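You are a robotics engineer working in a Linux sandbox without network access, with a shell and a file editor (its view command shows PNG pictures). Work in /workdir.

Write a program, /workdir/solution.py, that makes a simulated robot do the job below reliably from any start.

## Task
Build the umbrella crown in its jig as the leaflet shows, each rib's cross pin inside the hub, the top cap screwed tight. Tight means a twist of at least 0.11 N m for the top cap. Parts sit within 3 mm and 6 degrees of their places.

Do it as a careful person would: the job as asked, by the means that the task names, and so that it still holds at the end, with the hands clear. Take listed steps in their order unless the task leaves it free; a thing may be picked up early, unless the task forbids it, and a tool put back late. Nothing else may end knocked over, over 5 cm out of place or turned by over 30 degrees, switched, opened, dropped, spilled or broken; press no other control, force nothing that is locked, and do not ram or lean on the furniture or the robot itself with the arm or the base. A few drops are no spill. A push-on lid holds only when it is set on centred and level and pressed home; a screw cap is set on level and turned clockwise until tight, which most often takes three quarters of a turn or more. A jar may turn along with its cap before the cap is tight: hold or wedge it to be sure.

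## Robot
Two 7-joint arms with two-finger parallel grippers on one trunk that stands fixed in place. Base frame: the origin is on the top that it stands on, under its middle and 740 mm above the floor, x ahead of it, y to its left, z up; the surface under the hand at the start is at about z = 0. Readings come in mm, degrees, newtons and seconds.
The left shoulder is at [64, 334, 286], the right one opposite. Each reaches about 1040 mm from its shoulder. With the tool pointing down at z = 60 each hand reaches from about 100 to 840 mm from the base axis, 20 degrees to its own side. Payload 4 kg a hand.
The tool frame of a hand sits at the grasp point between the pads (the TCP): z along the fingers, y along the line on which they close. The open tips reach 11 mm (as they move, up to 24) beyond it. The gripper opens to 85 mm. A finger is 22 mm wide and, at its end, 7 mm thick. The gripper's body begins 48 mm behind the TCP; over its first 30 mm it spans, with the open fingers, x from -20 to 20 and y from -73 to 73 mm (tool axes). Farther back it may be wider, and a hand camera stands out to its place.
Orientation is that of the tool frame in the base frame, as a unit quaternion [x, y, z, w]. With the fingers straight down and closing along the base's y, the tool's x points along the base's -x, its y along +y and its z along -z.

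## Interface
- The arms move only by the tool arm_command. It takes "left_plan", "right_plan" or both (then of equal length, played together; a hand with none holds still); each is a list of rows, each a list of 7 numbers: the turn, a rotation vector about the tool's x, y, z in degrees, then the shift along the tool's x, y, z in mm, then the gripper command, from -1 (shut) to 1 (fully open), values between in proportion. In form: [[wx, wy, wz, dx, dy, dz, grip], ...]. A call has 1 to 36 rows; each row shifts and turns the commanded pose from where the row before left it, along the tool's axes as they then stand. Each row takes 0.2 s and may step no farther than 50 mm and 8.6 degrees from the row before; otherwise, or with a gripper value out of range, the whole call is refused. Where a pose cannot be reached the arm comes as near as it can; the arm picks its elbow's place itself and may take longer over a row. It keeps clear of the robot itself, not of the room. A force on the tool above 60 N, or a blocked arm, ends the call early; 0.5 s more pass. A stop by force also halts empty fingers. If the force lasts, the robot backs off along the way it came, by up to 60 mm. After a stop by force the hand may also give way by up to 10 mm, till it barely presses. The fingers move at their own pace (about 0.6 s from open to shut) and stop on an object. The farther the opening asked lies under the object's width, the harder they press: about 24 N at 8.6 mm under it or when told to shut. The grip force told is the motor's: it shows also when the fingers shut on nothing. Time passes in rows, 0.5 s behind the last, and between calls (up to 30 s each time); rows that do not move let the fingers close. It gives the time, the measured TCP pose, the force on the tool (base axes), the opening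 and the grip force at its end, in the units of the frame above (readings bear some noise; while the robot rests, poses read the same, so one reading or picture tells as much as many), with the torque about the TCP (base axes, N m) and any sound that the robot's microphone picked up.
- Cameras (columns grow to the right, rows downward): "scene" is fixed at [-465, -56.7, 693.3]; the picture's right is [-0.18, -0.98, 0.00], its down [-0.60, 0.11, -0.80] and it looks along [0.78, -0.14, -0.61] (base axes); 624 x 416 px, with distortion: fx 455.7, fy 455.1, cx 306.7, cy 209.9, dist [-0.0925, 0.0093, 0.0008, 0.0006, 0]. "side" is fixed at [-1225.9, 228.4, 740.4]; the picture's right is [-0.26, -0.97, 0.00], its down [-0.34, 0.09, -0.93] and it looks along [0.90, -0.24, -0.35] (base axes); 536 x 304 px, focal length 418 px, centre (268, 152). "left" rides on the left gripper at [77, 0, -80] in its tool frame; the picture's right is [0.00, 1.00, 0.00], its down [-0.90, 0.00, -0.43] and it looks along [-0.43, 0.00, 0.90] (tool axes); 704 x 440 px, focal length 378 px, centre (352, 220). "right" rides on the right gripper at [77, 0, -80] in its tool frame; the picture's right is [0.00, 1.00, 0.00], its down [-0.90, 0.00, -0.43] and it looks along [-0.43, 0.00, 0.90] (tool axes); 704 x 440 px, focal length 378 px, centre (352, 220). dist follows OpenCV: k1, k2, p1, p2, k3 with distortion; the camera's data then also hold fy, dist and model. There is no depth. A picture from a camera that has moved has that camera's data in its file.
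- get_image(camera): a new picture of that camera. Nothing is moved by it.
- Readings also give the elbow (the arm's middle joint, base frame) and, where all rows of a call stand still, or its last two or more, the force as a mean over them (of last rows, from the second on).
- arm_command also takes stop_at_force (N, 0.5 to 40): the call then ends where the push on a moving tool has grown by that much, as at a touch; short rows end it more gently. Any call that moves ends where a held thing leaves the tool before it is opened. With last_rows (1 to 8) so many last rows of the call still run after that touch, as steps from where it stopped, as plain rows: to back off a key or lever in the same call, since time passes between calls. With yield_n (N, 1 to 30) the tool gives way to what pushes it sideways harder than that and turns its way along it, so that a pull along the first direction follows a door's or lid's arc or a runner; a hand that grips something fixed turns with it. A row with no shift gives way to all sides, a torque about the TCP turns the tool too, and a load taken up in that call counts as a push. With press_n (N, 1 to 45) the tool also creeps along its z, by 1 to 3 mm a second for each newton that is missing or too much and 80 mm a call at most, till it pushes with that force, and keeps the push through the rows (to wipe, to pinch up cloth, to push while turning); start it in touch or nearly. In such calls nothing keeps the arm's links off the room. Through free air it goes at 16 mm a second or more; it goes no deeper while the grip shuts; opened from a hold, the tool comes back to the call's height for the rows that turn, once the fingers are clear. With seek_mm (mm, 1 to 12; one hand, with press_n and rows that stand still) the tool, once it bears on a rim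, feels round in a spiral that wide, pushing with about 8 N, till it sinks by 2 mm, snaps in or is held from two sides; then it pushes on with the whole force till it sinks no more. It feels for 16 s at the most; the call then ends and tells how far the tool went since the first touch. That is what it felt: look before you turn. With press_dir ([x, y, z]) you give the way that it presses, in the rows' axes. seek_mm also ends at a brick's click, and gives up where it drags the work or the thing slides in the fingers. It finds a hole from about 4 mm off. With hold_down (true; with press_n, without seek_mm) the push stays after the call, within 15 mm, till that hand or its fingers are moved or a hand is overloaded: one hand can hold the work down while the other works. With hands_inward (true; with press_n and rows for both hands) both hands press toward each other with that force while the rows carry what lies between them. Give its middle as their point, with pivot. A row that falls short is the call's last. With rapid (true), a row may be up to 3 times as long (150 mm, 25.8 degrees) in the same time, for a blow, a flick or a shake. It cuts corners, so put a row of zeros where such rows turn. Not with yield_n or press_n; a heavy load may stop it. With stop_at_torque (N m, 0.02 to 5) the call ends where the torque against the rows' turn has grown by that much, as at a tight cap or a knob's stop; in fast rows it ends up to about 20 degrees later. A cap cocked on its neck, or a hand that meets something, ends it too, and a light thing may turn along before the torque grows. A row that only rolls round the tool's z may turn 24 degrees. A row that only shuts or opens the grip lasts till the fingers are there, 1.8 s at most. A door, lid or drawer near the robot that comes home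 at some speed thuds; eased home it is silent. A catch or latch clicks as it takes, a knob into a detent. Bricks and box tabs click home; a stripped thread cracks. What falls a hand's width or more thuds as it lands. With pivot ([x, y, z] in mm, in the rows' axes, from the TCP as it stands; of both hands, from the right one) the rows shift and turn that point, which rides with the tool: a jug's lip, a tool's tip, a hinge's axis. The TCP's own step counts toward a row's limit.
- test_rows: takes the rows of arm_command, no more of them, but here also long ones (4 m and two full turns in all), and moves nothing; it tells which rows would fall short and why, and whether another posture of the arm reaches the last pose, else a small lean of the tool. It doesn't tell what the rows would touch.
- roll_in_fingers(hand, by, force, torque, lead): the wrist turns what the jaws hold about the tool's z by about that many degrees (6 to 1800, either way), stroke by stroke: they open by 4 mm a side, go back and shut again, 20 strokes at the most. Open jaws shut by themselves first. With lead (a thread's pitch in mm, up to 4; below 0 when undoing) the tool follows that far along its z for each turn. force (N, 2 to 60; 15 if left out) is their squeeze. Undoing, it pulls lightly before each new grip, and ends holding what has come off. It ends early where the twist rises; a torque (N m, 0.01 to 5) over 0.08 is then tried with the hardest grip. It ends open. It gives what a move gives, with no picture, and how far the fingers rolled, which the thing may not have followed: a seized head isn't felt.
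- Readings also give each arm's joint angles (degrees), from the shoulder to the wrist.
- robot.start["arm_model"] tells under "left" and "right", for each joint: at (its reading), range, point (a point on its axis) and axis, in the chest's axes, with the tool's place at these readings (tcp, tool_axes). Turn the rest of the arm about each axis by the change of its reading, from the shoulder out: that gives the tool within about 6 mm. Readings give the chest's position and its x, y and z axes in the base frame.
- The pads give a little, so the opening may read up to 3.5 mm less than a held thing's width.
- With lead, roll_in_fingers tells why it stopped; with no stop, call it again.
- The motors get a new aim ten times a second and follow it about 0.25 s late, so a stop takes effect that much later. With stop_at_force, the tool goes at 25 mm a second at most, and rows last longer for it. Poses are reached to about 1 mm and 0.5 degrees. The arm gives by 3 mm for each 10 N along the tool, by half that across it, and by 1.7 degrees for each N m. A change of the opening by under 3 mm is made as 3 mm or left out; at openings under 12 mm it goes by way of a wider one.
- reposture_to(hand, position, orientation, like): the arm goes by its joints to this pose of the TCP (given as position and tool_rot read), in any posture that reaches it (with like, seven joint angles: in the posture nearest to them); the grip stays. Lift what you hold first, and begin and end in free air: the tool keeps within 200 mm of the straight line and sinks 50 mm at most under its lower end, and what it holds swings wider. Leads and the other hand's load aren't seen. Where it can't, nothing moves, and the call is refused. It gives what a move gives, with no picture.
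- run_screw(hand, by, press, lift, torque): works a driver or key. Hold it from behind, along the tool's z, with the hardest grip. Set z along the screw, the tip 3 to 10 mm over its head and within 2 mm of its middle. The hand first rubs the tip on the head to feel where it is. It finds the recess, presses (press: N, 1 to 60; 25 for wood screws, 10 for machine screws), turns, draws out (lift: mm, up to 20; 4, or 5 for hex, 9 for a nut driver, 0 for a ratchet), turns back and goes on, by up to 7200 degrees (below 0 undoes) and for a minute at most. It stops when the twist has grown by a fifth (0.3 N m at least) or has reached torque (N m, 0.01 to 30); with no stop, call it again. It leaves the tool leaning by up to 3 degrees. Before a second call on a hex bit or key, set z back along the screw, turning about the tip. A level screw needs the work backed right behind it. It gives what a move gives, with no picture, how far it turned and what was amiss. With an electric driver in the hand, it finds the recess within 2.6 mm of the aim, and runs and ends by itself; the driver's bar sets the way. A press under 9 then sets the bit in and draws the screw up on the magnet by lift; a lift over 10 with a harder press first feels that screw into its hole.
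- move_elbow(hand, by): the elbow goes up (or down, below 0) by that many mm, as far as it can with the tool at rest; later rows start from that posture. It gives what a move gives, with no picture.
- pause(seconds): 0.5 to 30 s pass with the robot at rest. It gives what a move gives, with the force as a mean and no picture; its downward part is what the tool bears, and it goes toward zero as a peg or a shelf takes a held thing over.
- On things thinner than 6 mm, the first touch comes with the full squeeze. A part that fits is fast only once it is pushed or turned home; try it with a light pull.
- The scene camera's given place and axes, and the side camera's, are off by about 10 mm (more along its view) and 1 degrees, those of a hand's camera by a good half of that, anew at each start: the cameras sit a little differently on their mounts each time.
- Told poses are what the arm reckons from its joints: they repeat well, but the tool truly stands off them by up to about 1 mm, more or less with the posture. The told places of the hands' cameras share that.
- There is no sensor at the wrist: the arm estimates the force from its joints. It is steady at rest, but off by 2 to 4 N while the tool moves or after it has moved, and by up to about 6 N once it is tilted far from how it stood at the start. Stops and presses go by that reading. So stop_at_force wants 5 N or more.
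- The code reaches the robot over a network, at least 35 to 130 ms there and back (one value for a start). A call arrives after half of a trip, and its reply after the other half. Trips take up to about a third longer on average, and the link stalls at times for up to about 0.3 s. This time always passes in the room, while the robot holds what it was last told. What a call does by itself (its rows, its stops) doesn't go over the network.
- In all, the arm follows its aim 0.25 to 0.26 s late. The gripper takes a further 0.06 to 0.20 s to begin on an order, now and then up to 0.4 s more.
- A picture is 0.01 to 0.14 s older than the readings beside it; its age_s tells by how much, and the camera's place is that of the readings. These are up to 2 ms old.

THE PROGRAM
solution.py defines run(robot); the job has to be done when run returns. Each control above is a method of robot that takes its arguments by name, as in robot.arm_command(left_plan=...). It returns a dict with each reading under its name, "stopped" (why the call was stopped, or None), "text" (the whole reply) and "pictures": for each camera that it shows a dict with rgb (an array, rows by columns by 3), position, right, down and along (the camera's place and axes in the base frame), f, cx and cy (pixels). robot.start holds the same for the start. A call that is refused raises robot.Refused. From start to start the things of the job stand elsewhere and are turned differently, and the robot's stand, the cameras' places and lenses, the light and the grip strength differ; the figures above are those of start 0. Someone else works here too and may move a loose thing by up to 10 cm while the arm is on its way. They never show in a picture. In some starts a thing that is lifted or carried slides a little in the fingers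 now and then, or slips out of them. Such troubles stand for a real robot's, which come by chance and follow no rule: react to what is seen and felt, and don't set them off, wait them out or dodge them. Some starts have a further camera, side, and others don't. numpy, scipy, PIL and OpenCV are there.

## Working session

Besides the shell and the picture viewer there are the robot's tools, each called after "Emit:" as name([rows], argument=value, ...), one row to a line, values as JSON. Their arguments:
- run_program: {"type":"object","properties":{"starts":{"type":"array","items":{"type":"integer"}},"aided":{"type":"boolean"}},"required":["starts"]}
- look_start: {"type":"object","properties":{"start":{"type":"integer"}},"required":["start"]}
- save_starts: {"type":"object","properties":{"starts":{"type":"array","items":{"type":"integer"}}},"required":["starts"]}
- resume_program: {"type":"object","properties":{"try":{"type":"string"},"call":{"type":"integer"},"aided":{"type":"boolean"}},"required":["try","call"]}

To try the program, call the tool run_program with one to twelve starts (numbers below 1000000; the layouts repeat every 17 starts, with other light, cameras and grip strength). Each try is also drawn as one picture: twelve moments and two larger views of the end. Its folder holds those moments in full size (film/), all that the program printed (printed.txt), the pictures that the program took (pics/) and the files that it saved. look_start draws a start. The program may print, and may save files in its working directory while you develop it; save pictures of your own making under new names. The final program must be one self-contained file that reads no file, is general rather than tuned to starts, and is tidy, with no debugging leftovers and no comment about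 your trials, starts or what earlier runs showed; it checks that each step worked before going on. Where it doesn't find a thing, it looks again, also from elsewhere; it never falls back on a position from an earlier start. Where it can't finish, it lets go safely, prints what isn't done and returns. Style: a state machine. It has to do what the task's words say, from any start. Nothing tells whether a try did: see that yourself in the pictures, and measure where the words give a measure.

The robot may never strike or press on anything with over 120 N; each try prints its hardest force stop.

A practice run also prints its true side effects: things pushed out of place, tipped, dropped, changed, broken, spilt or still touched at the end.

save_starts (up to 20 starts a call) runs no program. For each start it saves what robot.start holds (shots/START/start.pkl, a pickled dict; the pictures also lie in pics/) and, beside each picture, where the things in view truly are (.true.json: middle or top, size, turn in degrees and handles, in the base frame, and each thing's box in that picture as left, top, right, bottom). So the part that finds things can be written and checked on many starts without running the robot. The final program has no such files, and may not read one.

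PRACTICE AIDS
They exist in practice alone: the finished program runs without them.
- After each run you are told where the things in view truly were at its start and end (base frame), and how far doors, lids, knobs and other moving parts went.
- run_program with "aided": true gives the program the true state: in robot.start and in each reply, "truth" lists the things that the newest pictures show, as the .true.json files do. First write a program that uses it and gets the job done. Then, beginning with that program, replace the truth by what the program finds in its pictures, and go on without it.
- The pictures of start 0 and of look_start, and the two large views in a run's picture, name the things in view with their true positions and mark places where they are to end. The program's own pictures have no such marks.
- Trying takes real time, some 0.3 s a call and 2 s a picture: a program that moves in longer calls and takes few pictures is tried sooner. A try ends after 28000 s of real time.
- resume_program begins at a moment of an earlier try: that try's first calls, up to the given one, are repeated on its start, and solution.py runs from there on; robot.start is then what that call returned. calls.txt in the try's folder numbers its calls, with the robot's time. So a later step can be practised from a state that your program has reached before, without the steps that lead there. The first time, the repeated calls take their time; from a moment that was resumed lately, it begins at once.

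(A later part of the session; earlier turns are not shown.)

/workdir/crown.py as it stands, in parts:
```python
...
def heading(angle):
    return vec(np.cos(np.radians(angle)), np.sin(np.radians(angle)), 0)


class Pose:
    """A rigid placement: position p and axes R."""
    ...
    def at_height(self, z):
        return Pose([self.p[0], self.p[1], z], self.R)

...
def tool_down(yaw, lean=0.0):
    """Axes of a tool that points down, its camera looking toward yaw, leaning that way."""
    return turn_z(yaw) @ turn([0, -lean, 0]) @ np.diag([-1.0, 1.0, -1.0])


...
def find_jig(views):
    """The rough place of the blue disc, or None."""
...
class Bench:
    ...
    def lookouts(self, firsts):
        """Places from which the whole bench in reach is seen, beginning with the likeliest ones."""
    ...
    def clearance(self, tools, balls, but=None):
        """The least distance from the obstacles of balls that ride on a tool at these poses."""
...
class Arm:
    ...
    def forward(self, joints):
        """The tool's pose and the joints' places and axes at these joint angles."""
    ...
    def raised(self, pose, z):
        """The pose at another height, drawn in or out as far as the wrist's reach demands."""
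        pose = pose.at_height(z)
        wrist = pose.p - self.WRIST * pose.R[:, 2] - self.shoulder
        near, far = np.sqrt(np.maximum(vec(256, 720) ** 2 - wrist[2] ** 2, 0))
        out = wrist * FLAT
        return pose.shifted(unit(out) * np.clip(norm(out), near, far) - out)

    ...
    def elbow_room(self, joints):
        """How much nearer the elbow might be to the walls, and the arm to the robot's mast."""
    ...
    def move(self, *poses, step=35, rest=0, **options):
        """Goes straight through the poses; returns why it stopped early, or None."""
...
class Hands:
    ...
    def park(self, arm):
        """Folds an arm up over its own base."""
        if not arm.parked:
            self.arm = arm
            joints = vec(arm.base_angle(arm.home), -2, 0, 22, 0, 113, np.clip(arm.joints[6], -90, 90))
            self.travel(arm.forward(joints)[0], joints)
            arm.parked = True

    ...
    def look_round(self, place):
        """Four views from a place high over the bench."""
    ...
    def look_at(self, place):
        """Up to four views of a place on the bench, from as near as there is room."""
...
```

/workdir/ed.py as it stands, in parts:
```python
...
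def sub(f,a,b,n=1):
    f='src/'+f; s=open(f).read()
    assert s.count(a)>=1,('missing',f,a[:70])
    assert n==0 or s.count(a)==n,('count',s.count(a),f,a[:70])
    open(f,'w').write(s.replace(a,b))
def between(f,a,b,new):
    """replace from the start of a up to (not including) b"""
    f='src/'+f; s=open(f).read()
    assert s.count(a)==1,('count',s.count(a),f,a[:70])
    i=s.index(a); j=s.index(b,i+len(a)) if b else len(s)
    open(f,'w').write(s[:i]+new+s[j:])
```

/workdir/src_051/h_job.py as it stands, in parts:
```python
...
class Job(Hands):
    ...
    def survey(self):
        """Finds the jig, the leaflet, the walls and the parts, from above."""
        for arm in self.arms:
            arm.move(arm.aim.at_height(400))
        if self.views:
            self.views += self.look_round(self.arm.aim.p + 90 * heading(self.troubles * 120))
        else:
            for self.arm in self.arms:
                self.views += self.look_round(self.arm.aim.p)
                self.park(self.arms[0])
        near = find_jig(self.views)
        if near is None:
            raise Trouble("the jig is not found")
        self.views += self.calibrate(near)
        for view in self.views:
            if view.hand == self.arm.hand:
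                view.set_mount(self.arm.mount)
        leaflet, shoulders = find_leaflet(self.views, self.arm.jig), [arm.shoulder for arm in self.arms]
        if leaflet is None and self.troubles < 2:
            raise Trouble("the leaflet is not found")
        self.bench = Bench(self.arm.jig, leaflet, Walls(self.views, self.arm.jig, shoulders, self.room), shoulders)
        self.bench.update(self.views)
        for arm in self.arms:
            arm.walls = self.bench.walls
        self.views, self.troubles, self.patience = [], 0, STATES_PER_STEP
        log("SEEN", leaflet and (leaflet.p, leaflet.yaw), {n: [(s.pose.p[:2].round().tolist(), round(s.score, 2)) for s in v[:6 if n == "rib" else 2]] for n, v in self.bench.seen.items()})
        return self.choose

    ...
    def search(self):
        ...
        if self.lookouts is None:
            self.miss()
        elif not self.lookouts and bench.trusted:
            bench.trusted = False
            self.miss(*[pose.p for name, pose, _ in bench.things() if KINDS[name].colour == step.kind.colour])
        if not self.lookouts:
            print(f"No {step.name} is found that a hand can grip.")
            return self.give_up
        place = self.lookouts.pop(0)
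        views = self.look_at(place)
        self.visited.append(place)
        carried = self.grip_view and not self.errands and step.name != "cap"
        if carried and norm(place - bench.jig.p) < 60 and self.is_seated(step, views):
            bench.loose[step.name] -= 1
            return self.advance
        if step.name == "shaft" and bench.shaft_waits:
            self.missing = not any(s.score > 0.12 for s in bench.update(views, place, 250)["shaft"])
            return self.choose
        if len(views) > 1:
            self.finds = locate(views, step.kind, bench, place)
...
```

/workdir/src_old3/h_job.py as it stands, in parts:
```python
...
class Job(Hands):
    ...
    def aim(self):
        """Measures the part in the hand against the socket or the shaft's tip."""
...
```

```bash
cd /workdir && sed -n 290,350p src/h_job.py; cat src/f_plan.py
```

```text
            bench.forget(step.name, part.p)
            self.miss(part.p)
            raise Trouble(f"the fingers missed the {step.name}")
        held = step.in_jaws(arm.pose.inverse() @ part, arm.gap)
        self.exact &= step.skew(held) < 5 or step.name == "shaft"
        self.grip_view = arm.look()
        if self.exact and step.name != "shaft":
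            spread = [2, 2, 0, 0, 0, 3 if step.kind.period else 0]
            found = fit([self.grip_view], step.kind.shape, arm.pose @ held, spread)
            log("HELD", held.p, (arm.pose.inverse() @ found.pose).p - held.p, round(found.support, 2))
            held = arm.pose.inverse() @ found.pose
        self.hold(held)
        bench.take(step.name, part.p)
        on_tip = norm((part.p - bench.jig.p)[:2]) < 4 and part.p[2] > 120 and part.tilt < 10
        if step.name == "cap" and on_tip and not self.errands:
            arm.press(6)
            return self.tighten
        self.turned = 0
        if step.name == "shaft" and part.tilt < 20:
            self.go(arm.aim.shifted(30 * UP), step=10)
        elif tool.tilt > 3:
            self.go(high, step=25)
        return self.route

    def route(self):
        """Decides where the part goes from this grip: into the crown, onto the bench or into the other hand."""
        step, arm = self.step, self.arm
        if (self.exact and not self.errands) or (step.name == "shaft" and step.skew(self.held) < 40):
            self.plan = self.plan_seat()
            if self.plan:
                return self.carry
        if step.name != "shaft" and step.stands(self.held, round(arm.gap)):
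            self.plan = self.plan_spot(Pose(), lambda part: self.grip_among(part, 4, True))
            if self.plan:
                return self.set_down
        if self.other.jig is not None:
            self.plan, self.taking = plan_handover(self.bench, step, arm, self.held, self.other, self.spots())
            if self.plan:
                return self.hand_over
        return self.lay_aside

    # -------- moving a part to a better grip

    def rake(self):
        """Pushes a part that lies where no hand can grip it toward the jig's edge, with the fingers' tips."""
        arm, (high, start, end, away) = self.plan.arm, self.plan.way
        log("RAKE", arm.hand, start.p, end.p - start.p, round(wrap(start.yaw + 180)), round(start.tilt), self.plan.joints.round(), self.plan.cost)
        self.use(arm)
        arm.ask_gap(0)
        self.travel(high, self.plan.joints)
        self.troubles += 1
        arm.failures.append(away)
        self.bench.forget(self.step.name, self.sighting.pose.p)
        self.miss(self.sighting.pose.apply(self.step.kind.middle) + (end.p - start.p) / 2)
        if not arm.move(start, step=5, rest=1, stop_at_force=13):
            arm.move(end, step=4, stop_at_force=13)
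            log("PUSHED", arm.pose.p - end.p, arm.read("ft_force"))
        self.go(backed(arm.aim, 120), step=15)
        return self.search

    def spots(self):
# ---------------------------------------------------------------- grips and plans


@lru_cache(maxsize=None)
def hand_balls(gap):
    """Balls (x, y, z, radius) that cover the hand at an opening, in tool axes."""
    tip, y = tip_reach(gap), gap / 2
    side = [(x, y + 3.5, tip - z, 4.5) for x in (-7, 0, 7) for z in (4.5, 12, 20, 28)]
    side += [(0, y + 9, tip - 11, 8), (0, y + 9, tip - 24, 8), (0, y + 15, tip - 42, 14),
             (0, 42 + 0.3 * y, -58, 19), (0, 26, -68, 21), (84, 22, -93, 18), (-42, 12, -83, 19)]
    middle = [(0, 0, -68, 20), (0, 0, -112, 46), (55, 0, -95, 18), (84, 0, -93, 18), (0, 0, -165, 48),
              (48, 0, -168, 35), (0, 0, -230, 50), (0, 0, -305, 60)]
    return np.array(side + [(x, -y, z, r) for x, y, z, r in side] + middle, float)


@lru_cache(maxsize=None)
def finger_points(gap):
    """Points of the fingers and the palm at an opening, in tool axes."""
    ys = [side * (gap / 2 + y) for side in (1, -1) for y in (2, 6)]
    return np.array([*product((-12, 0, 12), ys, tip_reach(gap) - np.arange(0.5, 30, 2.5)), (0, 0, -46)])


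def backed(tool, distance):
    """A tool pose drawn back along the fingers."""
    return tool.shifted(-distance * tool.R[:, 2])


def along(poses, pitch):
    """Poses a pitch apart on the straight lines through some that are all turned alike."""
    return poses[:1] + [Pose(p, b.R) for a, b in zip(poses, poses[1:])
                        for p in np.linspace(a.p, b.p, int(norm(b.p - a.p) / pitch) + 2)[1:]]


# Where the fingers close on a part, how wide it is there, and how far their tips may pass that point.
Hold = namedtuple("Hold", "place width bites cost", defaults=[0])
# A straight way for a hand, the opening on it, and the joint angles with which it begins.
Plan = namedtuple("Plan", "arm way opening cost width joints", defaults=[0, None, None])

TIP_HEIGHT, CRUISE_HEIGHT, SAFE_HEIGHT, RIB_RADIUS = 130.0, 138.0, 160.0, 64.6
HANDOVER_COST = 80
FINGER_CORNERS = np.array([*product((-11, 11), (-5, 5), [24.3])])
SHUT_FINGERS = Shape(bar(-11, 11, 6, -14, 24.3, pitch=2.5), bar(-7, 7, 12, -14, 16, pitch=2.5))
FOLDS = (-15, 0, 112, 0, 83), (-2, 0, 105, 0, 77), (-25, 0, 100, 0, 105)


class Step:
    """One part of the build: where it may be gripped, and where it ends in the jig.

    seat is the height of the part's foot in the crown, entry where it meets the crown on its way
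    down, and end how far the hand takes it; it may bear that much (slack) higher. proof is the
    share of its edges that has to be seen in the crown.
    """

    def __init__(self, name, holds, seat, entry=TIP_HEIGHT, end=None, slack=2.0, sector=0, proof=0.4):
        self.name, self.kind, self.holds, self.sector, self.proof = name, KINDS[name], holds, sector, proof
        self.seat, self.entry, self.end, self.slack = seat, entry, end or seat, slack
        self.beyond = 0 if name == "runner" else max(4, slack)
        spins = [("spin", angle) for angle in {"shaft": (5, -5, *range(-10, -56, -5)), "hub": (5, -5, 0)}.get(name, ())]
        self.remedies = [("centre", 1), *[("sight", 45)] * (name == "shaft"), ("seek", 2), *spins[:2],
                         ("seek", 4), *spins[2:]]

    def goals(self, jig):
        """The poses in which the part is right in the jig."""
        if self.name == "rib":
            return [jig @ upright([0, 0, 0], 60 * self.sector) @ Pose([RIB_RADIUS, 0, self.seat])]
        return [jig @ upright([0, 0, self.seat], yaw) for yaw in range(0, 360, self.kind.period or 15)]

    def balls(self, pose):
        """Balls that outline the part at a pose."""
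        points = self.kind.bulk.points
        points = points[::len(points) // 60 + 1]
        return np.c_[pose.apply(points), np.full(len(points), 2.0)]

    def upper_side(self, part):
        """The part's pose, turned over if it is the same that way and then lies more upright."""
        return max((part @ side for side in self.kind.sides), key=lambda pose: pose.R[2, 2])

    @staticmethod
    def skew(held):
        """How far the fingers point from straight down the part, given its pose in the hand."""
        return angle_between(held.R[:, 2], -UP)

    @staticmethod
    def stands(held, width):
        """Whether a hand that holds the part so can stand it on a level."""
        balls = hand_balls(width)
        return (held.local(balls[:, :3])[:, 2] - balls[:, 3] > np.where(balls[:, 3] > 10, 4, -5)).all()

    def grips(self, part, leans, floor, tight=False):
        """Tool pose, opening, cost and width of each way to grip the part with level jaws.

        For a tight place there are more of them, with a narrow opening and nearer to the pads' edges.
        """
        axis = self.kind.axis(part)
        lying = abs(axis[2]) < 0.97
        askew = part.tilt > 3 if lying else abs(axis[2]) < 0.999 and not self.kind.length
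        yaws = (bearing(axis) + vec(0, 180) if lying
                else part.yaw + np.arange(0, 360, 60 if self.name == "shaft" else 5 if tight else 15))
        spares = (6,) if tight else (11, 7) if self.name == "rib" else (16, 8)
        for side, yaw, hold in product(self.kind.sides, yaws, self.holds):
            pose = part @ side
            square = angle_about(heading(yaw + 90), pose.R[:, 2], UP)
            bites = (6.5, 3) if askew else hold.bites
            angles = {*leans, square} if len(leans) > 1 and abs(square) < 50 else leans
            for lean, bite, edge in product(angles, bites, (0, 1.5)[:1 + tight]):
                R, anchor = tool_down(yaw, lean), pose.apply(hold.place)
                behind = np.clip((0.3 * bite + edge) / np.tan(np.radians(max(abs(lean), 1))), 2, 18 if edge else 11)
                corner = (anchor - np.copysign(behind, lean) * heading(yaw)) * FLAT
                corner[2] = max(anchor[2] - bite, floor + 0.7)
                tool = Pose(corner - R @ vec(np.copysign(11, lean), 0, tip_reach(hold.width)), R)
                held = tool.inverse() @ pose
                if self.skew(held) > 91 and len(self.kind.sides) > 1:
                    continue
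                if self.kind.shape.distance(held.local(finger_points(hold.width))).min() < 0:
                    continue
                cost = abs(lean) / 6 + 5 * (bite != bites[0]) + 3 * edge
                if self.skew(held) < (40 if self.name == "shaft" else 5):
                    cost += hold.cost
                elif self.name != "shaft" and self.stands(held, hold.width):
                    cost += hold.cost + 12 + self.skew(held) / 8
                else:
                    cost += HANDOVER_COST + 20 - hold.cost + abs(lean) / 6
                for spare in spares:
                    yield tool, hold.width + spare, cost + 6 * (spare != spares[0]), hold.width

    def in_jaws(self, held, gap):
        """The part's pose in the hand once the jaws have shut on it and turned it square to them."""
        kind, jaws = self.kind, vec(0, 1, 0)
        axis = kind.axis(held)
        grip = held.apply(kind.middle) + axis * ((tip_reach(gap) * UP - held.apply(kind.middle)) @ axis)
        held = held.spun(grip, np.cross(axis, jaws) / norm(np.cross(axis, jaws)) * (angle_between(axis, jaws) - 90))
        if kind.length:
            axis, period = kind.axis(held), 180 if self.name == "rib" else 60
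            edgewise = period / 2 * (gap > (4.7 if self.name == "rib" else 9.6))
            held = held.spun(grip, axis * wrap(angle_about(axis, held.R[:, 1], jaws) + edgewise, period))
        return min((held.shifted(-grip * jaws) @ side for side in kind.sides), key=self.skew)


RIB_HOLDS = [Hold((x, 0, 3), 3.7, (4,), cost) for x, cost in ((-12, 0), (6, 8), (-32, 12), (26, 20), (-41, 30))]
RIB_HOLDS += [Hold((50, 0, 3), 5.6, (4,), 35)]
STEPS = [
    Step("shaft", [Hold((0, 0, 80), 9, (18, 4)), Hold((0, 0, 28), 9, (4,), 20)], 12, entry=34, slack=10),
    Step("runner", [Hold((0, 0, 28), 25.6, (6, 1.5)), Hold((0, 0, 8), 17, (4,), 20)], 34, end=39),
    Step("spring", [Hold((0, 0, 15), 14.4, (8, 3))], 66, proof=0.3),
    Step("hub", [Hold((0, 0, 15), 35.4, (6, 2)), Hold((0, 0, 5), 18, (4,), 20)], 87.3),
    *[Step("rib", RIB_HOLDS, 103, entry=113, slack=1.2, sector=sector) for sector in range(6)],
    Step("plate", [Hold((0, 0, 6), 16.8, (1.3,)), Hold((0, 0, 1.5), 33.6, (3,), 20)], 108.3, slack=1.5, proof=0.52),
    Step("washer", [Hold((0, 0, 3), 21.6, (2.1,))], 117.3),
    Step("cap", [Hold((0, 0, 10), 27.2, (6, 1))], 123.3, end=127.1)]


def best_plan(bench, options, but=None, least=1.5, allowed=None):
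    """The best of the plans that has room and is in reach, with its joint angles; or None."""
    def shunned(plan):
        end = plan.way[-1]
        fails = sum(norm(end.p - bad.p) < 40 and (end.R * bad.R).sum() > 2.8 for bad in plan.arm.failures)
        return plan._replace(cost=plan.cost + 25 * fails + bench.crowding(plan.arm.shoulder, end.p) / 4)

    best = None
    for plan in sorted(map(shunned, options), key=lambda option: option.cost):
        if best and plan.cost >= best.cost:
            break
        if not all(map(plan.arm.spans, plan.way)):
            continue
        room = bench.clearance(along(plan.way, 12), hand_balls(plan.opening), but)
        cost = plan.cost + 1.5 * max(0, 6 - room) + 5 * max(0, 1.5 - room)
        if room < least or (best and cost >= best.cost) or (allowed and not allowed(plan)):
            continue
        arm, aloft = plan.arm, plan.arm.raised(plan.way[0], max(SAFE_HEIGHT, plan.way[0].p[2]))
        joints = arm.posture(plan.way)
        if joints is not None and arm.within_limits(arm.inverse(aloft, joints)):
            cost += abs(joints[2]) / 8 + max(0, 35 - joints[3]) / 3 + max(0, 15 - joints[5])
            cost += max(0, abs(joints[6]) - 120) / 15 + abs(joints[6] - arm.joints[6]) / 50
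            if not best or cost < best.cost:
                best = plan._replace(cost=cost, joints=joints)
    return best


def climbs(arm, pose, joints):
    """For each of a row of heights: the poses that lead up to it, or as far as they can, and the joints there."""
    top = None
    for z in np.arange(SAFE_HEIGHT, 481, 25):
        poses = [pose] + [arm.raised(pose, level) for level in sorted({SAFE_HEIGHT, z}) if level > pose.p[2] + 1]
        there = arm.inverse(poses[-1], joints)
        if there is not None and (np.abs(there) < arm.limits[:, 1]).all():
            top = poses, there
        yield top


def detours(arm, bench):
    """Ways from one posture to another: directly, drawn in close to the base, or by way of the jig's side."""
    yield lambda a, b: [a, b]
    if bench:
        for fold in FOLDS:
            yield lambda a, b: [a, vec(a[0], *fold, a[6]), vec(b[0], *fold, b[6]), b]
        for base in arm.base_angle(bench.jig.p) + vec(0, -25, 25, -50, 50):
            yield lambda a, b: [a, vec(base, *a[1:]), vec(base, *b[1:]), b]


def free_way(bench, arm, goal, joints, balls, detour):
    """The poses that lead up, the joint angles to swing through, and the poses that lead down to the goal."""
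    best = None
    for level, ends in enumerate(zip(climbs(arm, arm.aim, arm.joints), climbs(arm, goal, joints))):
        if not all(ends):
            continue
        (up, a), (down, b) = ends
        stops = detour(a, b)
        swing = np.vstack([np.linspace(p, q, int(np.abs(q - p)[:6].max() / 2 + abs(q - p)[6] / 12) + 2)
                           for p, q in zip(stops, stops[1:])])
        room = 99
        if bench:
            aloft = [pose for pose in along(up, 20) + along(down, 20) if pose.p[2] > SAFE_HEIGHT - 2]
            room = min(bench.clearance([arm.forward(q)[0] for q in swing], balls),
                       bench.clearance(aloft, balls) + 12, min(map(arm.elbow_room, swing)) + 15)
        cost = level / 2 + max(0, 18 - room)
        if room > 1 and (not best or cost < best[0]):
            best = cost, (up[1:], stops[1:], down[::-1])
        if room > 18:
            break


def pushed(kind, part, spot, shift):
    """Where a part ends that is pushed along by one spot of it."""
    lever = (spot - part.apply(kind.middle)) * FLAT
    return part.spun(spot, np.degrees(np.cross(lever, shift)) / (lever @ lever + 33 ** 2)).shifted(shift)


def way_out(jig, kind, part):
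    """How far a part has come along the middle of a gap between the jig's posts."""
    points = jig.local(part.apply(kind.middle) + np.outer([0, -1, 1], kind.length * kind.axis(part)))
    gaps = [points @ heading(yaw) - 0.7 * abs(points @ heading(yaw + 90)) for yaw in range(30, 360, 60)]
    return max(middle + max(ends) for middle, *ends in gaps) / 2


def behind(points, tool, way):
    """The tool's pose drawn back against a way till the shut fingers are clear of the points."""
    steps = np.arange(0, 45, 1.5)
    room = SHUT_FINGERS.distance(tool.local(points + steps[:, None, None] * way).reshape(-1, 3))
    return tool.shifted(-(steps[room.reshape(len(steps), -1).min(1) < 0].max(initial=0) + 3) * way)


def plan_rake(bench, arms, step, part):
    """A way to set the shut fingers' tips down behind a part and push it toward the jig's edge; or None."""
    kind, jig, options = step.kind, bench.jig, []
    outline, axis = part.apply(kind.shape.points), kind.axis(part)
    for offset in (-48, -24, 0, 24, 48) if kind.length else (0,):
        spot, tools = (part.apply(kind.middle) + offset * axis) * FLAT + (Jig.FLOOR + 1.2) * UP, []
        near = outline[norm(outline - spot) < 40]
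        for yaw, lean, roll in product(range(0, 360, 10), (10, 25, 38, 50, 60), (0, 90, 180, 270)):
            R = tool_down(yaw, lean) @ turn_z(roll)
            corners = FINGER_CORNERS @ R.T
            tool = Pose(spot - corners[np.argsort(corners[:, 2])[:2]].mean(0), R)
            if (lean < 20 or (spot - jig.p) @ heading(yaw) < 0) and bench.clearance([tool], hand_balls(0), part.p) > -5:
                tools.append(tool)
        for way in map(heading, range(0, 360, 20)):
            starts = []
            for length in (18, 36, 60) if not kind.length or abs(way @ axis) < 0.77 else ():
                places = [pushed(kind, part, spot, share * length * way) for share in (0.3, 0.6, 1)]
                gain = way_out(jig, kind, places[-1]) - way_out(jig, kind, part)
                if (gain < 6 or norm((places[-1].apply(kind.middle) - jig.p)[:2]) > Jig.RADIUS - 6
                        or bench.clearance(places, step.balls(Pose()) * [1, 1, 1, 0], part.p) < -1):
                    continue
                starts = starts or [behind(near[::len(near) // 80 + 1], tool, way) for tool in tools]
                for start, arm in product(starts, arms):
                    end = start.shifted((length + 3) * way)
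                    poses = [backed(start, 120), start, end, backed(end, 120)]
                    options.append(Plan(arm, poses, 0, start.tilt / 6 - gain))
    return best_plan(bench, options, part.p, -3)


def plan_handover(bench, step, giver, held, taker, spots):
    """Plans for both hands by which the other one takes the part from above; or None for both."""
    own, pairs = hand_balls(round(giver.gap)), []
    for side in step.kind.sides:
        for tool, opening, cost, width in step.grips(Pose(), [0], -np.inf):
            tool, other = held @ side @ tool, hand_balls(opening)
            centres = np.array([pose.apply(other[:, :3]) for pose in along([backed(tool, 70), tool], 5)])
            room = (norm(centres[:, :, None] - own[:, :3]) - other[:, 3:] - own[:, 3]).min()
            if room > 1.5:
                pairs.append((cost - 3 * min(room, 12), tool, opening, width))
    middle, across = held.apply(step.kind.middle), unit(giver.shoulder - taker.shoulder)
    for _, tool, opening, width in sorted(pairs, key=lambda pair: pair[0])[:3]:
        apart = unit(tool.R[:, 2] - UP)
        level = turn(unit(np.cross(apart, across)) * angle_between(apart, across))
        for z, spot in product((170, 260), spots):
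            options = []
            for yaw, roll in product((0, -25, 25), range(0, 360, 30)):
                giving = Pose(spot + z * UP, turn_z(yaw) @ turn(roll * across) @ level) @ Pose(-middle)
                taking = giving @ tool
                if max(giving.R[2, 2], taking.R[2, 2]) < 0.1:
                    options.append([Plan(giver, [giving, backed(giving, 70)], round(giver.gap) + 16),
                                    Plan(taker, [backed(taking, 70), taking], opening, 0, width)])
            options = [[best_plan(bench, [plan], least=10) for plan in pair] for pair in options
                       if all(plan.arm.spans(pose) for plan in pair for pose in plan.way)]
            if any(map(all, options)):
                return min(filter(all, options), key=lambda pair: pair[0].cost + pair[1].cost)
    return None, None
```

```bash
cd /workdir && head -c 5000 runs/051_start408/log.txt; cat sim.py; cat t5.py; cat dev/wrap.py; cat build.py
```

```text
   > survey call 0
   . r t1.2 aim [ 505.7 -496.1  400. ] y0 t0 err [-0.8  0.   0.2] F[-0.6 -1.8 -2.7] g85.1 q[   9   27   54   62  -22  100 -142]  
   . l t2.5 aim [540.2 -58.6 400. ] y0 t0 err [ -0.9   0.8 -25.2] F[ 3.1 -0.4 -1.5] g85.1 q[ 39  54  -1   7   1 118 141]  
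   . r t5.8 aim [ 505.7 -496.1  400. ] y25 t0 err [-0.2 -0.2  0. ] F[ 0.5 -0.3 -1.7] g85.1 q[ -22   23   -2   61    0   97 -135]  
   . r t6.8 aim [ 505.7 -496.1  400. ] y25 t0 err [-0.2 -0.1 -0.3] F[ 0.4 -0.3 -1.8] g85.1 q[ -22   23   -1   61    0   96 -135]  
   [v000] right [ 505.5 -496.2  399.7]
   . r t12.2 aim [ 505.7 -496.1  400. ] y115 t0 err [ 0.   0.  -0.2] F[-0.9 -1.5 -1. ] g85.1 q[-22  23  -2  60   1  97 -45]  
   . r t13.2 aim [ 505.7 -496.1  400. ] y115 t0 err [ 0.   0.1 -0.1] F[-0.9 -1.4 -1.1] g85.1 q[-22  23  -2  60   1  97 -45]  
   [v001] right [ 505.7 -496.   399.9]
   . r t18.6 aim [ 505.7 -496.1  400. ] y-155 t0 err [-0.5 -0.2 -0.4] F[ 0.9  0.3 -0.7] g85.1 q[-22  23  -2  61   1  96  45]  
   . r t19.6 aim [ 505.7 -496.1  400. ] y-155 t0 err [-0.5 -0.1 -0.4] F[ 0.9  0.3 -0.8] g85.1 q[-22  23  -2  61   1  96  44]  
   [v002] right [ 505.2 -496.2  399.6]
   . r t25.0 aim [ 505.7 -496.1  400. ] y-65 t0 err [-0.2 -0.5 -0.3] F[ 1.2 -2.1 -1.5] g85.1 q[-22  23  -1  61   0  96 135]  
   . r t26.0 aim [ 505.7 -496.1  400. ] y-65 t0 err [-0.2 -0.4 -0.2] F[ 1.2 -2.1 -1.6] g85.1 q[-22  23  -1  61   0  96 135]  
   [v003] right [ 505.5 -496.5  399.8]
   . r t29.2 aim [ 359.62 -440.25  790.57] y-110 t47 err [ 0.58 -0.15 -0.47] F[ 1.8 -1.1 -0.8] g85.1 q[-17  -2   3  22   0 113  90]  
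   . r t30.2 aim [ 359.62 -440.25  790.57] y-110 t47 err [ 0.08  0.05 -0.37] F[ 1.3 -1.9 -1.7] g85.1 q[-17  -2   3  22   0 113  90]  
TROUBLE a place is out of reach
   > recover call 16
   > survey call 16
   . r t33.5 aim [ 359.62 -440.25  400.  ] y-110 t47 err [-0.52  0.05 -0.2 ] F[ 0.8 -3.2  0.4] g85.1 q[-20 -32   0 128   1  37  90]  
   . l t34.4 aim [539.3 -57.8 400. ] y0 t0 err [ -0.8   0.9 -21.6] F[ 0.8 -0.5 -1.9] g85.1 q[ 39  53  -1  10   1 117 141]  
   . l t49.0 aim [493.5   21.04 378.4 ] y-80 t0 err [-0.2   0.06  0.2 ] F[ 1.2 -2.7 -0.2] g85.1 q[  36   32    2   50   -1   98 -134]  
   . l t50.0 aim [493.5   21.04 378.4 ] y-80 t0 err [-0.2   0.06  0.1 ] F[ 1.2 -2.7 -0.2] g85.1 q[  36   32    2   50   -1   98 -134]  
   [v004] left [493.3  21.1 378.5]
   . l t55.4 aim [493.5   21.04 378.4 ] y-170 t0 err [ 0.   -0.14 -0.2 ] F[ 2.7 -0.1 -0.2] g85.1 q[ 35  32  -1  50   1  98 -45]  
   . l t56.4 aim [493.5   21.04 378.4 ] y-170 t0 err [ 0.   -0.24 -0.2 ] F[ 2.8  0.  -0.2] g85.1 q[ 35  32  -1  50   1  98 -45]  
   [v005] left [493.5  20.8 378.2]
   . l t61.8 aim [493.5   21.04 378.4 ] y100 t0 err [-0.1  -0.24  0.3 ] F[ 1.8 -1.4 -0.8] g85.1 q[34 32 -3 50  2 98 44]  
   . l t62.8 aim [493.5   21.04 378.4 ] y100 t0 err [-0.1  -0.34  0.3 ] F[ 1.8 -1.3 -0.9] g85.1 q[34 32 -3 50  2 98 44]  
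   [v006] left [493.4  20.7 378.7]
   . l t68.2 aim [493.5   21.04 378.4 ] y10 t0 err [ 0.   -0.14  0.1 ] F[ 3.7 -1.2 -2. ] g85.1 q[ 35  32   0  50   0  98 135]  
   . l t69.2 aim [493.5   21.04 378.4 ] y10 t0 err [ 0.   -0.14  0.1 ] F[ 3.7 -1.1 -1.9] g85.1 q[ 35  32   0  50   0  98 135]  
   [v007] left [493.5  20.9 378.5]
   . l t82.3 aim [ 340. -150.  385.] y-150 t0 err [ 0.  -0.1 -0.3] F[ 2.4  1.  -0.2] g85.1 q[ 60  36   2  41  -1 103 -89]  
   . l t83.3 aim [ 340. -150.  385.] y-150 t0 err [ 0.  -0.1 -0.3] F[ 2.4  1.  -0.2] g85.1 q[ 60  36   2  41  -1 103 -89]  
   . l t85.5 aim [ 340. -150.  185.] y-150 t0 err [0.4 0.2 0.1] F[ 1.1 -1.2 -1.4] g85.1 q[ 60  39   0  73   0  68 -90]  
   [v008] left [ 340.4 -149.8  185.1]
   . l t95.5 aim [ 340. -150.  185.] y30 t0 err [0.2 0.  0. ] F[ 1.3 -1.8 -1. ] g85.1 q[61 39  2 73 -1 68 91]  
   . l t96.5 aim [ 340. -150.  185.] y30 t0 err [ 0.  -0.1 -0.2] F[ 1.3 -1.8 -1. ] g85.1 q[61 39  2 73 -1 68 91]  
   [v009] left [ 340.  -150.1  184.8]
   . l t98.0 aim [ 345.39 -198.95  185.  ] y30 t0 err [ 0.11  0.05 -0.2 ] F[ 0.7  0.8 -0.5] g85.1 q[62 45  1 61 -1 74 89]  
   [v010] left [ 345.5 -198.9  184.8]
   . l t99.7 aim [ 300.06 -121.2   185.  ] y30 t0 err [-0.26  0.6  -0.4 ] F[ 2.1 -1.1  0. ] g85.1 q[63 33  1 84 -1 63 88]  
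   [v011] left [ 299.8 -120.6  184.6]
CAL left [ 5.2   1.4  -0.25 -0.59 -0.29 -0.52] [ 336.14 -152.15    0.  ] 15.19172045177569 0.9591318524634812
SEEN (array([ 501.14, -132.15,    0.  ]), 42.0) {'stand': [([264.0, 82.0], 0.75)], 'shaft': [([264.0, 82.0], 0.75)], 'runner': [], 'spring': [([49.0, -170.0], 0.4), ([217.0, 78.0], 0.06)], 'hub': [([197.0, -73.0], 0.75)], 'rib': [([341.0, -332.0], 0.76), ([365.0, -350.0], 0.75), ([389.0, -369.0], 0.55), ([412.0, -387.0], 0.47), ([463.0, -431.0], 0.41), ([439.0, -412.0], 0.36)], 'plate': [([217.0, 196.0], 0.32)], 'washer': [([136.0, -113.0], 0.98)], 'cap': [([171.0, -5.0], 0.69)]}
   > choose call 41
STEP shaft 0
PLAN True ('left', array([263.82,  81.77,  92.4 ]), 37, 0, 25, 0, array([ 50.,   7.,   0., 113.,  -0.,  60.,  92.]))
   > approach call 41
   . l t131.8 aim """kinematic dry run of the whole job from a saved survey: sim.py LAYOUT[,..] [seeds]"""
from t5 import *
import time,sys
FILES={int(f.split('start')[1].split('/')[0])%17:f for f in sorted(glob.glob('runs/02[67]_*/s0039_choose.pkl'))}
LOG=[]
TRUTH=pickle.load(open('v/truth.pkl','rb'))
FULL={'runner':'black runner','spring':'buffer spring','hub':'slotted hub','plate':'brass lock plate','washer':'red washer','cap':'top cap'}
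crown.log=lambda *a: LOG.append(a)
class Stop(Exception): pass
def put(arm,q,pose=None):
    setq(arm,list(q))
    if pose is not None:
        arm.aim=pose; arm.reply[arm.hand+'_position']=pose.p; arm.reply[arm.hand+'_tool_rot']=Rotation.from_matrix(pose.R).as_quat()
    arm.reply['stopped']=None
def gapit(arm):
    g=(arm.grip+1)*42.5
    if g<1: g=arm.job.plan.width if arm is arm.job.plan.arm and arm.job.plan.width else arm.job.taking.width if arm.job.taking else arm.gap
    if arm.load_gap and g<1: g=arm.gap
    arm.reply=dict(arm.reply); arm.reply[arm.hand+'_finger_gap']=g
def move(self,*poses,step=35,rest=0,**o):
    if not self.load_gap: gapit(self)
    for pose in poses:
        if 'stop_at_force' in o and self.job.held is not None and self is self.job.arm:
            foot=self.job.step.kind.span(pose@self.job.held)[0]
            low=self.job.step.end if norm(((pose@self.job.held).p-self.job.bench.jig.p)[:2])<70 else 0
            pose=pose.shifted(max(0,low-foot)*UP)
        q=self.joints; a=self.aim; spin=turn_of(a.R.T@pose.R); n=int(norm(pose.p-a.p)/30+norm(spin)/15)+1
        for i in range(1,n+1):
            q=self.inverse(Pose(a.p+(pose.p-a.p)*i/n,a.R@turn(spin*i/n)),q)
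            if q is None or (np.abs(q)>self.limits[:,1]).any(): LOG.append(('SHORT',a.p,pose.p,q)); return 'it fell short of its aim'
        put(self,q,pose)
def swing(self,pose,joints):
    put(self,joints,pose); self.parked=False
class V:
    tool=Pose(); gap=0
Arm.move=move; Arm.swing_to=swing; Arm.look=lambda self:V()
Arm.press=lambda self,*a,**k:None
Arm.screw=lambda self,a,t:(500.0,self.job.turned>900) if self.reply.__setitem__(self.hand+'_finger_gap',40) is None else 0
crown.has_slid=lambda *a:False
crown.fit=lambda views,shape,pose,*a,**k:Fit(pose,1.0,100)
Job.is_seated=lambda self,step,views:step in self.bench.built or step.name in self.put_in
Job.confirm=lambda self,view:Pose()
def cal(self,near): self.arm.jig=near
Job.calibrate=cal
_rel=Job.release
def rel(self): self.put_in={self.step.name}; r=_rel(self); self.put_in=set(); return r
Job.release=rel
def upd(self,views,middle=None,half=560): return {n:[s._replace(score=1) for s in self.likely(n)] for n in self.seen}
Bench.update=upd
_sd=Job.set_down
def sd(self):
    pose=self.plan.way[1]@self.held; self.true=pose; return _sd(self)
sd.__name__="set_down"; Job.set_down=sd
def loc(views,kind,bench,place):
    j=bench.job
    return [Find(j.true,1,1,2)] if j.true is not None and norm((j.true.p-place)[:2])<160 else []
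crown.locate=loc
def setup(layout):
    j=job_of(FILES[layout]); j.bench.job=j; j.true=None; j.put_in=set()
    j.bench.fixtures[1]=(Pose(),MAST)
    for n,full in FULL.items():
        t=[x for x in TRUTH[layout] if x['name']==full][0]
        if not j.bench.likely(n) or norm(j.bench.likely(n)[0].pose.p[:2]-t['centre'][:2])>10: j.bench.seen[n]=[Sighting(upright([*t['centre'][:2],0],t['yaw']),1)]
    ribs=[x for x in TRUTH[layout] if x['name']=='umbrella rib']
    if len(ribs)==6: j.bench.seen['rib']=[Sighting(upright([*(vec(*x['centre'])+0.5*heading(x['yaw']))[:2],12],x['yaw']),1) for x in ribs]
    for arm in j.arms:
        arm.job=j
        q=vec(arm.base_angle(arm.home),-2,0,22,0,113,0) if arm.parked else arm.posture([arm.aim])
        put(arm,q,None if arm.parked else arm.aim)
    return j
def drive(j,only=None):
    LOG.clear(); state=j.choose; n=0; notes=[]
    while state:
        j.patience-=1; n+=1
        if only and (not j.todo or j.step is not only): break
        if state.__name__=='approach': j.true=j.sighting.pose
        if state.__name__ in('set_down','hand_over','lay_aside'): notes.append(j.step.name+':'+state.__name__)
        try:
            if state.__name__=='give_up' or j.troubles>5: notes.append('GIVEUP '+j.step.name); break
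            if state.__name__=='finish': break
            state=state() if j.patience else None
        except Trouble as t:
            notes.append(f'{j.step.name}:{state.__name__}:{t}'); state=j.recover
    return notes+[f'{sum(a[0]=="WAY" for a in LOG)} ways']
if __name__=='__main__':
    import builtins
    for layout in map(int,sys.argv[1].split(',')):
        t=time.time(); j=setup(layout); notes=drive(j); print(layout,len(j.todo),round(time.time()-t),notes,flush=True)
from off import *
names={id(v):k for k,v in vars(crown).items() if isinstance(v,(Shape,Drum))}
def worst(bench,tools,balls):
    obs=bench.obstacles()
    c=np.concatenate([t.apply(balls[:,:3]) for t in tools]); r=np.tile(balls[:,3],len(tools))
    ds=[(s.distance(p.local(c))-r) for p,s in obs]
    k=int(np.argmin([d.min() for d in ds])); i=ds[k].argmin()
    return round(ds[k].min(),1),names.get(id(obs[k][1]),'walls'),obs[k][0].p[:2].round(),balls[i%len(balls)].round(),c[i].round(),f"{i//len(balls)}/{len(tools)}"
def explain(bench,arm,goal,joints):
    balls=np.vstack([hand_balls(round(arm.gap)),arm.load])
    print('from',arm.joints.round(),arm.aim.p,'to',joints.round(),goal.p)
    climb=lambda pose,z:[pose] + [arm.raised(pose, level) for level in sorted({SAFE_HEIGHT, z}) if level > pose.p[2] + 1]
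    for z in (160,235,310,385,460):
        up,down=climb(arm.aim,z),climb(goal,z)
        a,b=arm.inverse(up[-1],arm.joints),arm.inverse(down[-1],joints)
        if a is None or b is None: print(z,'ik',a,b); continue
        swing=np.linspace(a,b,40)
        aloft=[p for p in along(up,20)+along(down,20) if p.p[2]>158]
        print(z,b.round(),worst(bench,[arm.forward(q)[0] for q in swing],balls),'aloft',worst(bench,aloft,balls)[:2],round(min(map(arm.elbow_room,swing))))
def setq(arm,q):
    pose=arm.forward(np.array(q,float))[0]; arm.aim=pose
    arm.reply=dict(arm.reply); arm.reply[arm.hand+'_joint angles']=q; arm.reply[arm.hand+'_position']=pose.p
    arm.reply[arm.hand+'_tool_rot']=Rotation.from_matrix(pose.R).as_quat()
if __name__=='__main__':
    j=job_of('runs/027_start354/s0275_set_down.pkl'); setq(j.arm,[67,57,-15,72,-37,18,-114]); explain(j.bench,j.arm,j.plan.way[0],j.plan.joints)
    setq(j.arm,[61,35,0,59,0,86,0]); explain(j.bench,j.arm,j.plan.way[0],j.plan.joints)
    j=job_of('runs/026_start1/s0082_set_down.pkl'); setq(j.arm,[62,25,-1,75,1,80,0]); explain(j.bench,j.arm,j.plan.way[0],j.plan.joints)
    j=job_of('runs/027_start353/s0117_search.pkl'); setq(j.arm,[36,7,-4,100,0,73,0]); j.arm.reply['left_finger_gap']=85
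    def tr(goal,joints=None,detour=True): explain(j.bench,j.arm,goal,joints)
    j.travel=tr; j.arm.look=lambda:None; j.look_at(j.lookouts[0])


# ---- development wrapper
import builtins, pickle, os, base64, zlib, copyreg, io
np.set_printoptions(precision=2, suppress=True, linewidth=200, legacy="1.25")
_log = open("log.txt", "w")
_calls = [0]
class _U8:
    def __init__(self, a): self.a = a
    def __reduce__(self): return np.asarray, (self.a.astype(np.uint8), "float32")
class _P(pickle.Pickler):
    def reducer_override(self, o):
        if isinstance(o, View):
            d = {k: v for k, v in o.__dict__.items() if k not in ("slopes", "clear", "tints")}
            return copyreg._reconstructor, (View, object, None), dict(d, rgb=_U8(o.rgb))
        return NotImplemented
    def persistent_id(self, o):
        if isinstance(o, _Robot): return "robot"
        if isinstance(o, dict) and "text" in o and "stopped" in o: return "reply"
        if isinstance(o, Step): return ("step", STEPS.index(o))
        if isinstance(o, (Shape, Drum, Block)):
            for k, v in globals().items():
                if v is o: return ("global", k)
        if isinstance(o, type) and o.__name__ in globals() and globals()[o.__name__] is o: return ("global", o.__name__)
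        return None
class _U(pickle.Unpickler):
    def persistent_load(self, k):
        return self.robot if k == "robot" else self.robot.start if k == "reply" else STEPS[k[1]] if k[0] == "step" else globals()[k[1]]
def log(*a):
    if a[0] == "STATE":
        try:
            with open(f"s{_calls[0]:04d}_{a[1].__name__}.pkl", "wb") as f: _P(f).dump(a[2])
        except Exception as e: builtins.print("PICKLE", e, file=_log)
        a = ("   >", a[1].__name__, "call", _calls[0])
    if a[0] == "TROUBLE" and not isinstance(a[1], Trouble):
        import traceback; a = ("TROUBLE BUG", traceback.format_exc()); builtins.print("BUG", repr(a[1][-150:]))
    builtins.print(*a, file=_log); _log.flush()
class _Robot:
    def __init__(self, r): self.r, self.start, self.Refused = r, r.start, r.Refused
    def __getattr__(self, n):
        f = getattr(self.r, n)
        def call(**k):
            _calls[0] += 1
            return f(**k)
        return call
_n = [0]
_look = Arm.look
def _saving_look(self):
    v = _look(self)
    pickle.dump(dict(pic=dict(rgb=v.rgb.astype(np.uint8), f=v.focal, cx=v.centre[0], cy=v.centre[1], **dict(zip(('right','down','along'), (v.tool @ CAMERA).R.T))),
                     hand=self.hand, gap=self.gap, mount=self.mount, tool=(self.pose.p, self.pose.R), truth=self.reply.get("truth")), open(f"v{_n[0]:03d}.pkl", "wb"))
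    log(f"   [v{_n[0]:03d}] {self.hand} {v.tool.p}"); _n[0] += 1
    return v
Arm.look = _saving_look
_note = Arm.note
def _noting(self, reply, aim):
    s = _note(self, reply, aim)
    extra = [l for l in reply["text"].split("\n") if not l.startswith(("left", "right", "chest", "time", "stopped", "truth"))]
    log(f"   . {self.hand[0]} t{reply.get('time')} aim {aim.p} y{wrap(aim.yaw+180):.0f} t{aim.tilt:.0f} err {self.pose.p - aim.p} F{self.read('ft_force')} g{self.gap} q{self.joints.round().astype(int)}", (s or "")[:110], " | ".join(extra)[:300])
    return s
Arm.note = _noting
_swing = Arm.swing_to
def _swinging(self, pose, joints):
    try: r = _swing(self, pose, joints)
    except NoWay as e:
        log("   SWING REFUSED", self.joints.round(), pose.p, joints.round(), str(e)[:300]); raise
    if r: log("   SWING FAILED", pose.p, joints.round(), r[:300])
    return r
Arm.swing_to = _swinging
_run = run
def _load(robot, blob):
    u = _U(io.BytesIO(zlib.decompress(base64.b64decode(blob)))); u.robot = robot
    j = u.load()
    if j.bench is not None: j.bench.__dict__.setdefault('trusted', True)
    if j.bench is not None and not hasattr(j.bench, "shoulders"):
        j.bench.shoulders = np.array([a.shoulder for a in j.arms]); w = j.bench.walls
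        w.sides = w.sides[w.sides[:, :2] @ OPEN_ROOM[:2] + w.sides[:, 2] < 0]
    if isinstance(j.bench.built, list): j.bench.built = dict(zip(STEPS, j.bench.built)); j.errands = []; j.retreats = 0
    return j
def _loop(job, state):
    while state:
        log("STATE", state, job)
        job.patience -= 1
        try: state = state() if job.patience else job.give_up()
        except (Trouble, job.arm.robot.Refused, ValueError) as trouble:
            log("TROUBLE", trouble); state = job.recover if job.patience > 0 else None
def run(robot):
    try:
        robot = _Robot(robot)
        if "_BLOB" in globals():
            _calls[0] = _CALL
            job = _load(robot, _BLOB)
            if "experiment" in globals(): experiment(job, robot)
            else: _loop(job, getattr(job, _STATE))
        else: _run(robot)
    except Exception:
        import traceback; log(traceback.format_exc()); builtins.print("EXC", traceback.format_exc()[-200:])
import sys,glob
text=''.join(open(f).read() for f in sorted(glob.glob('src/*.py'))).rstrip()+'\n'
open('crown.py','w').write(text)
for f in sys.argv[1:]: text+=open(f).read()
open('solution.py','w').write(text)
compile(text,'solution.py','exec')
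```

```bash
cd /workdir && cat > p52.py <<'EOF'
from ed import *
between('h_job.py','''        for arm in self.arms:
            arm.move(arm.aim.at_height(400))
''','''        near = find_jig(self.views)
''','''        free = [arm for arm in self.arms if not arm.parked]
        for arm in free:
            arm.move(arm.raised(arm.aim, 400))
        for self.arm in free:
            aside = 90 * heading(self.troubles * 120) * (self.troubles > 0)
            self.views += self.look_round(self.arm.raised(Pose(self.arm.home + aside, tool_down(0)), 400).p)
            self.park(self.arms[0])
''')
sub('h_job.py','''        place = self.lookouts.pop(0)
        views = self.look_at(place)
        self.visited.append(place)
''','''        place = self.lookouts.pop(0)
        views = self.look_at(place)
        self.visited.append(place)
''')
sub('f_plan.py','''            room = min(bench.clearance([arm.forward(q)[0] for q in swing], balls),
                       bench.clearance(aloft, balls) + 12, min(map(arm.elbow_room, swing)) + 15)
''','''            elbow = min(map(arm.elbow_room, swing)) - min(0, arm.elbow_room(arm.joints) + 10)
            room = min(bench.clearance([arm.forward(q)[0] for q in swing], balls),
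                       bench.clearance(aloft, balls) + 12, elbow + 15)
''')
EOF
cat ed.py; python3 p52.py; sed -n 36,66p src/h_job.py; grep -h -m2 "aim" runs/0[45]*_start*/log.txt | awk '{print $2,$5,$6,$7,$8}' | head -0; grep -n "SEARCH\|WAY\|TROUBLE" runs/051_start408/log.txt | head -20
```

```text
import sys
def sub(f,a,b,n=1):
    f='src/'+f; s=open(f).read()
    assert s.count(a)>=1,('missing',f,a[:70])
    assert n==0 or s.count(a)==n,('count',s.count(a),f,a[:70])
    open(f,'w').write(s.replace(a,b))
def between(f,a,b,new):
    """replace from the start of a up to (not including) b"""
    f='src/'+f; s=open(f).read()
    assert s.count(a)==1,('count',s.count(a),f,a[:70])
    i=s.index(a); j=s.index(b,i+len(a)) if b else len(s)
    open(f,'w').write(s[:i]+new+s[j:])

    def let_go(self, opening):
        self.hold(None)
        self.arm.set_gap(opening)

    # -------- finding

    def survey(self):
        """Finds the jig, the leaflet, the walls and the parts, from above."""
        free = [arm for arm in self.arms if not arm.parked]
        for arm in free:
            arm.move(arm.raised(arm.aim, 400))
        for self.arm in free:
            aside = 90 * heading(self.troubles * 120) * (self.troubles > 0)
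            self.views += self.look_round(self.arm.raised(Pose(self.arm.home + aside, tool_down(0)), 400).p)
            self.park(self.arms[0])
        near = find_jig(self.views)
        if near is None:
            raise Trouble("the jig is not found")
        self.views += self.calibrate(near)
        for view in self.views:
            if view.hand == self.arm.hand:
                view.set_mount(self.arm.mount)
        leaflet, shoulders = find_leaflet(self.views, self.arm.jig), [arm.shoulder for arm in self.arms]
        if leaflet is None and self.troubles < 2:
            raise Trouble("the leaflet is not found")
        self.bench = Bench(self.arm.jig, leaflet, Walls(self.views, self.arm.jig, shoulders, self.room), shoulders)
        self.bench.update(self.views)
        for arm in self.arms:
            arm.walls = self.bench.walls
        self.views, self.troubles, self.patience = [], 0, STATES_PER_STEP
18:TROUBLE a place is out of reach
101:SEARCH [ 336.14 -152.15    0.  ] [([335.9, -152.1, 32.3], 0, 0.42, 0.0), ([335.1, -256.2, 9.4], 83, 0.15, 0.12), ([252.7, -125.7, 21.4], 83, 0.14, 0.1)] 4
105:WAY None
106:WAY None
107:WAY None
108:WAY None
109:WAY None
110:WAY None
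111:WAY None
112:WAY None
113:WAY None
114:TROUBLE there is no free way for the hand
120:WAY None
121:WAY None
122:WAY None
123:WAY None
124:WAY None
125:WAY None
126:WAY None
127:WAY None
```

Emit:
save_starts(starts=[1000,1001,1002,1003,1004,1005,1006,1007,1008,1009,1010,1011,1012,1013,1014,1015,1016,1017,1018,1019])

```text
shots/1000: start.pkl, pics/000_scene.true.json, pics/000_right.true.json, pics/000_left.true.json, pics/000_side.true.json
shots/1001: start.pkl, pics/000_scene.true.json, pics/000_right.true.json, pics/000_left.true.json, pics/000_side.true.json
shots/1002: start.pkl, pics/000_scene.true.json, pics/000_right.true.json, pics/000_left.true.json, pics/000_side.true.json
shots/1003: start.pkl, pics/000_scene.true.json, pics/000_right.true.json, pics/000_left.true.json, pics/000_side.true.json
shots/1004: start.pkl, pics/000_scene.true.json, pics/000_right.true.json, pics/000_left.true.json, pics/000_side.true.json
shots/1005: start.pkl, pics/000_scene.true.json, pics/000_right.true.json, pics/000_left.true.json, pics/000_side.true.json
shots/1006: start.pkl, pics/000_scene.true.json, pics/000_right.true.json, pics/000_left.true.json, pics/000_side.true.json
shots/1007: start.pkl, pics/000_scene.true.json, pics/000_right.true.json, pics/000_left.true.json, pics/000_side.true.json
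shots/1008: start.pkl, pics/000_scene.true.json, pics/000_right.true.json, pics/000_left.true.json, pics/000_side.true.json
shots/1009: start.pkl, pics/000_scene.true.json, pics/000_right.true.json, pics/000_left.true.json, pics/000_side.true.json
shots/1010: start.pkl, pics/000_scene.true.json, pics/000_right.true.json, pics/000_left.true.json, pics/000_side.true.json
shots/1011: start.pkl, pics/000_scene.true.json, pics/000_right.true.json, pics/000_left.true.json, pics/000_side.true.json
shots/1012: start.pkl, pics/000_scene.true.json, pics/000_right.true.json, pics/000_left.true.json, pics/000_side.true.json
shots/1013: start.pkl, pics/000_scene.true.json, pics/000_right.true.json, pics/000_left.true.json, pics/000_side.true.json
shots/1014: start.pkl, pics/000_scene.true.json, pics/000_right.true.json, pics/000_left.true.json, pics/000_side.true.json
shots/1015: start.pkl, pics/000_scene.true.json, pics/000_right.true.json, pics/000_left.true.json, pics/000_side.true.json
shots/1016: start.pkl, pics/000_scene.true.json, pics/000_right.true.json, pics/000_left.true.json, pics/000_side.true.json
shots/1017: start.pkl, pics/000_scene.true.json, pics/000_right.true.json, pics/000_left.true.json, pics/000_side.true.json
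shots/1018: start.pkl, pics/000_scene.true.json, pics/000_right.true.json, pics/000_left.true.json, pics/000_side.true.json
shots/1019: start.pkl, pics/000_scene.true.json, pics/000_right.true.json, pics/000_left.true.json, pics/000_side.true.json
```

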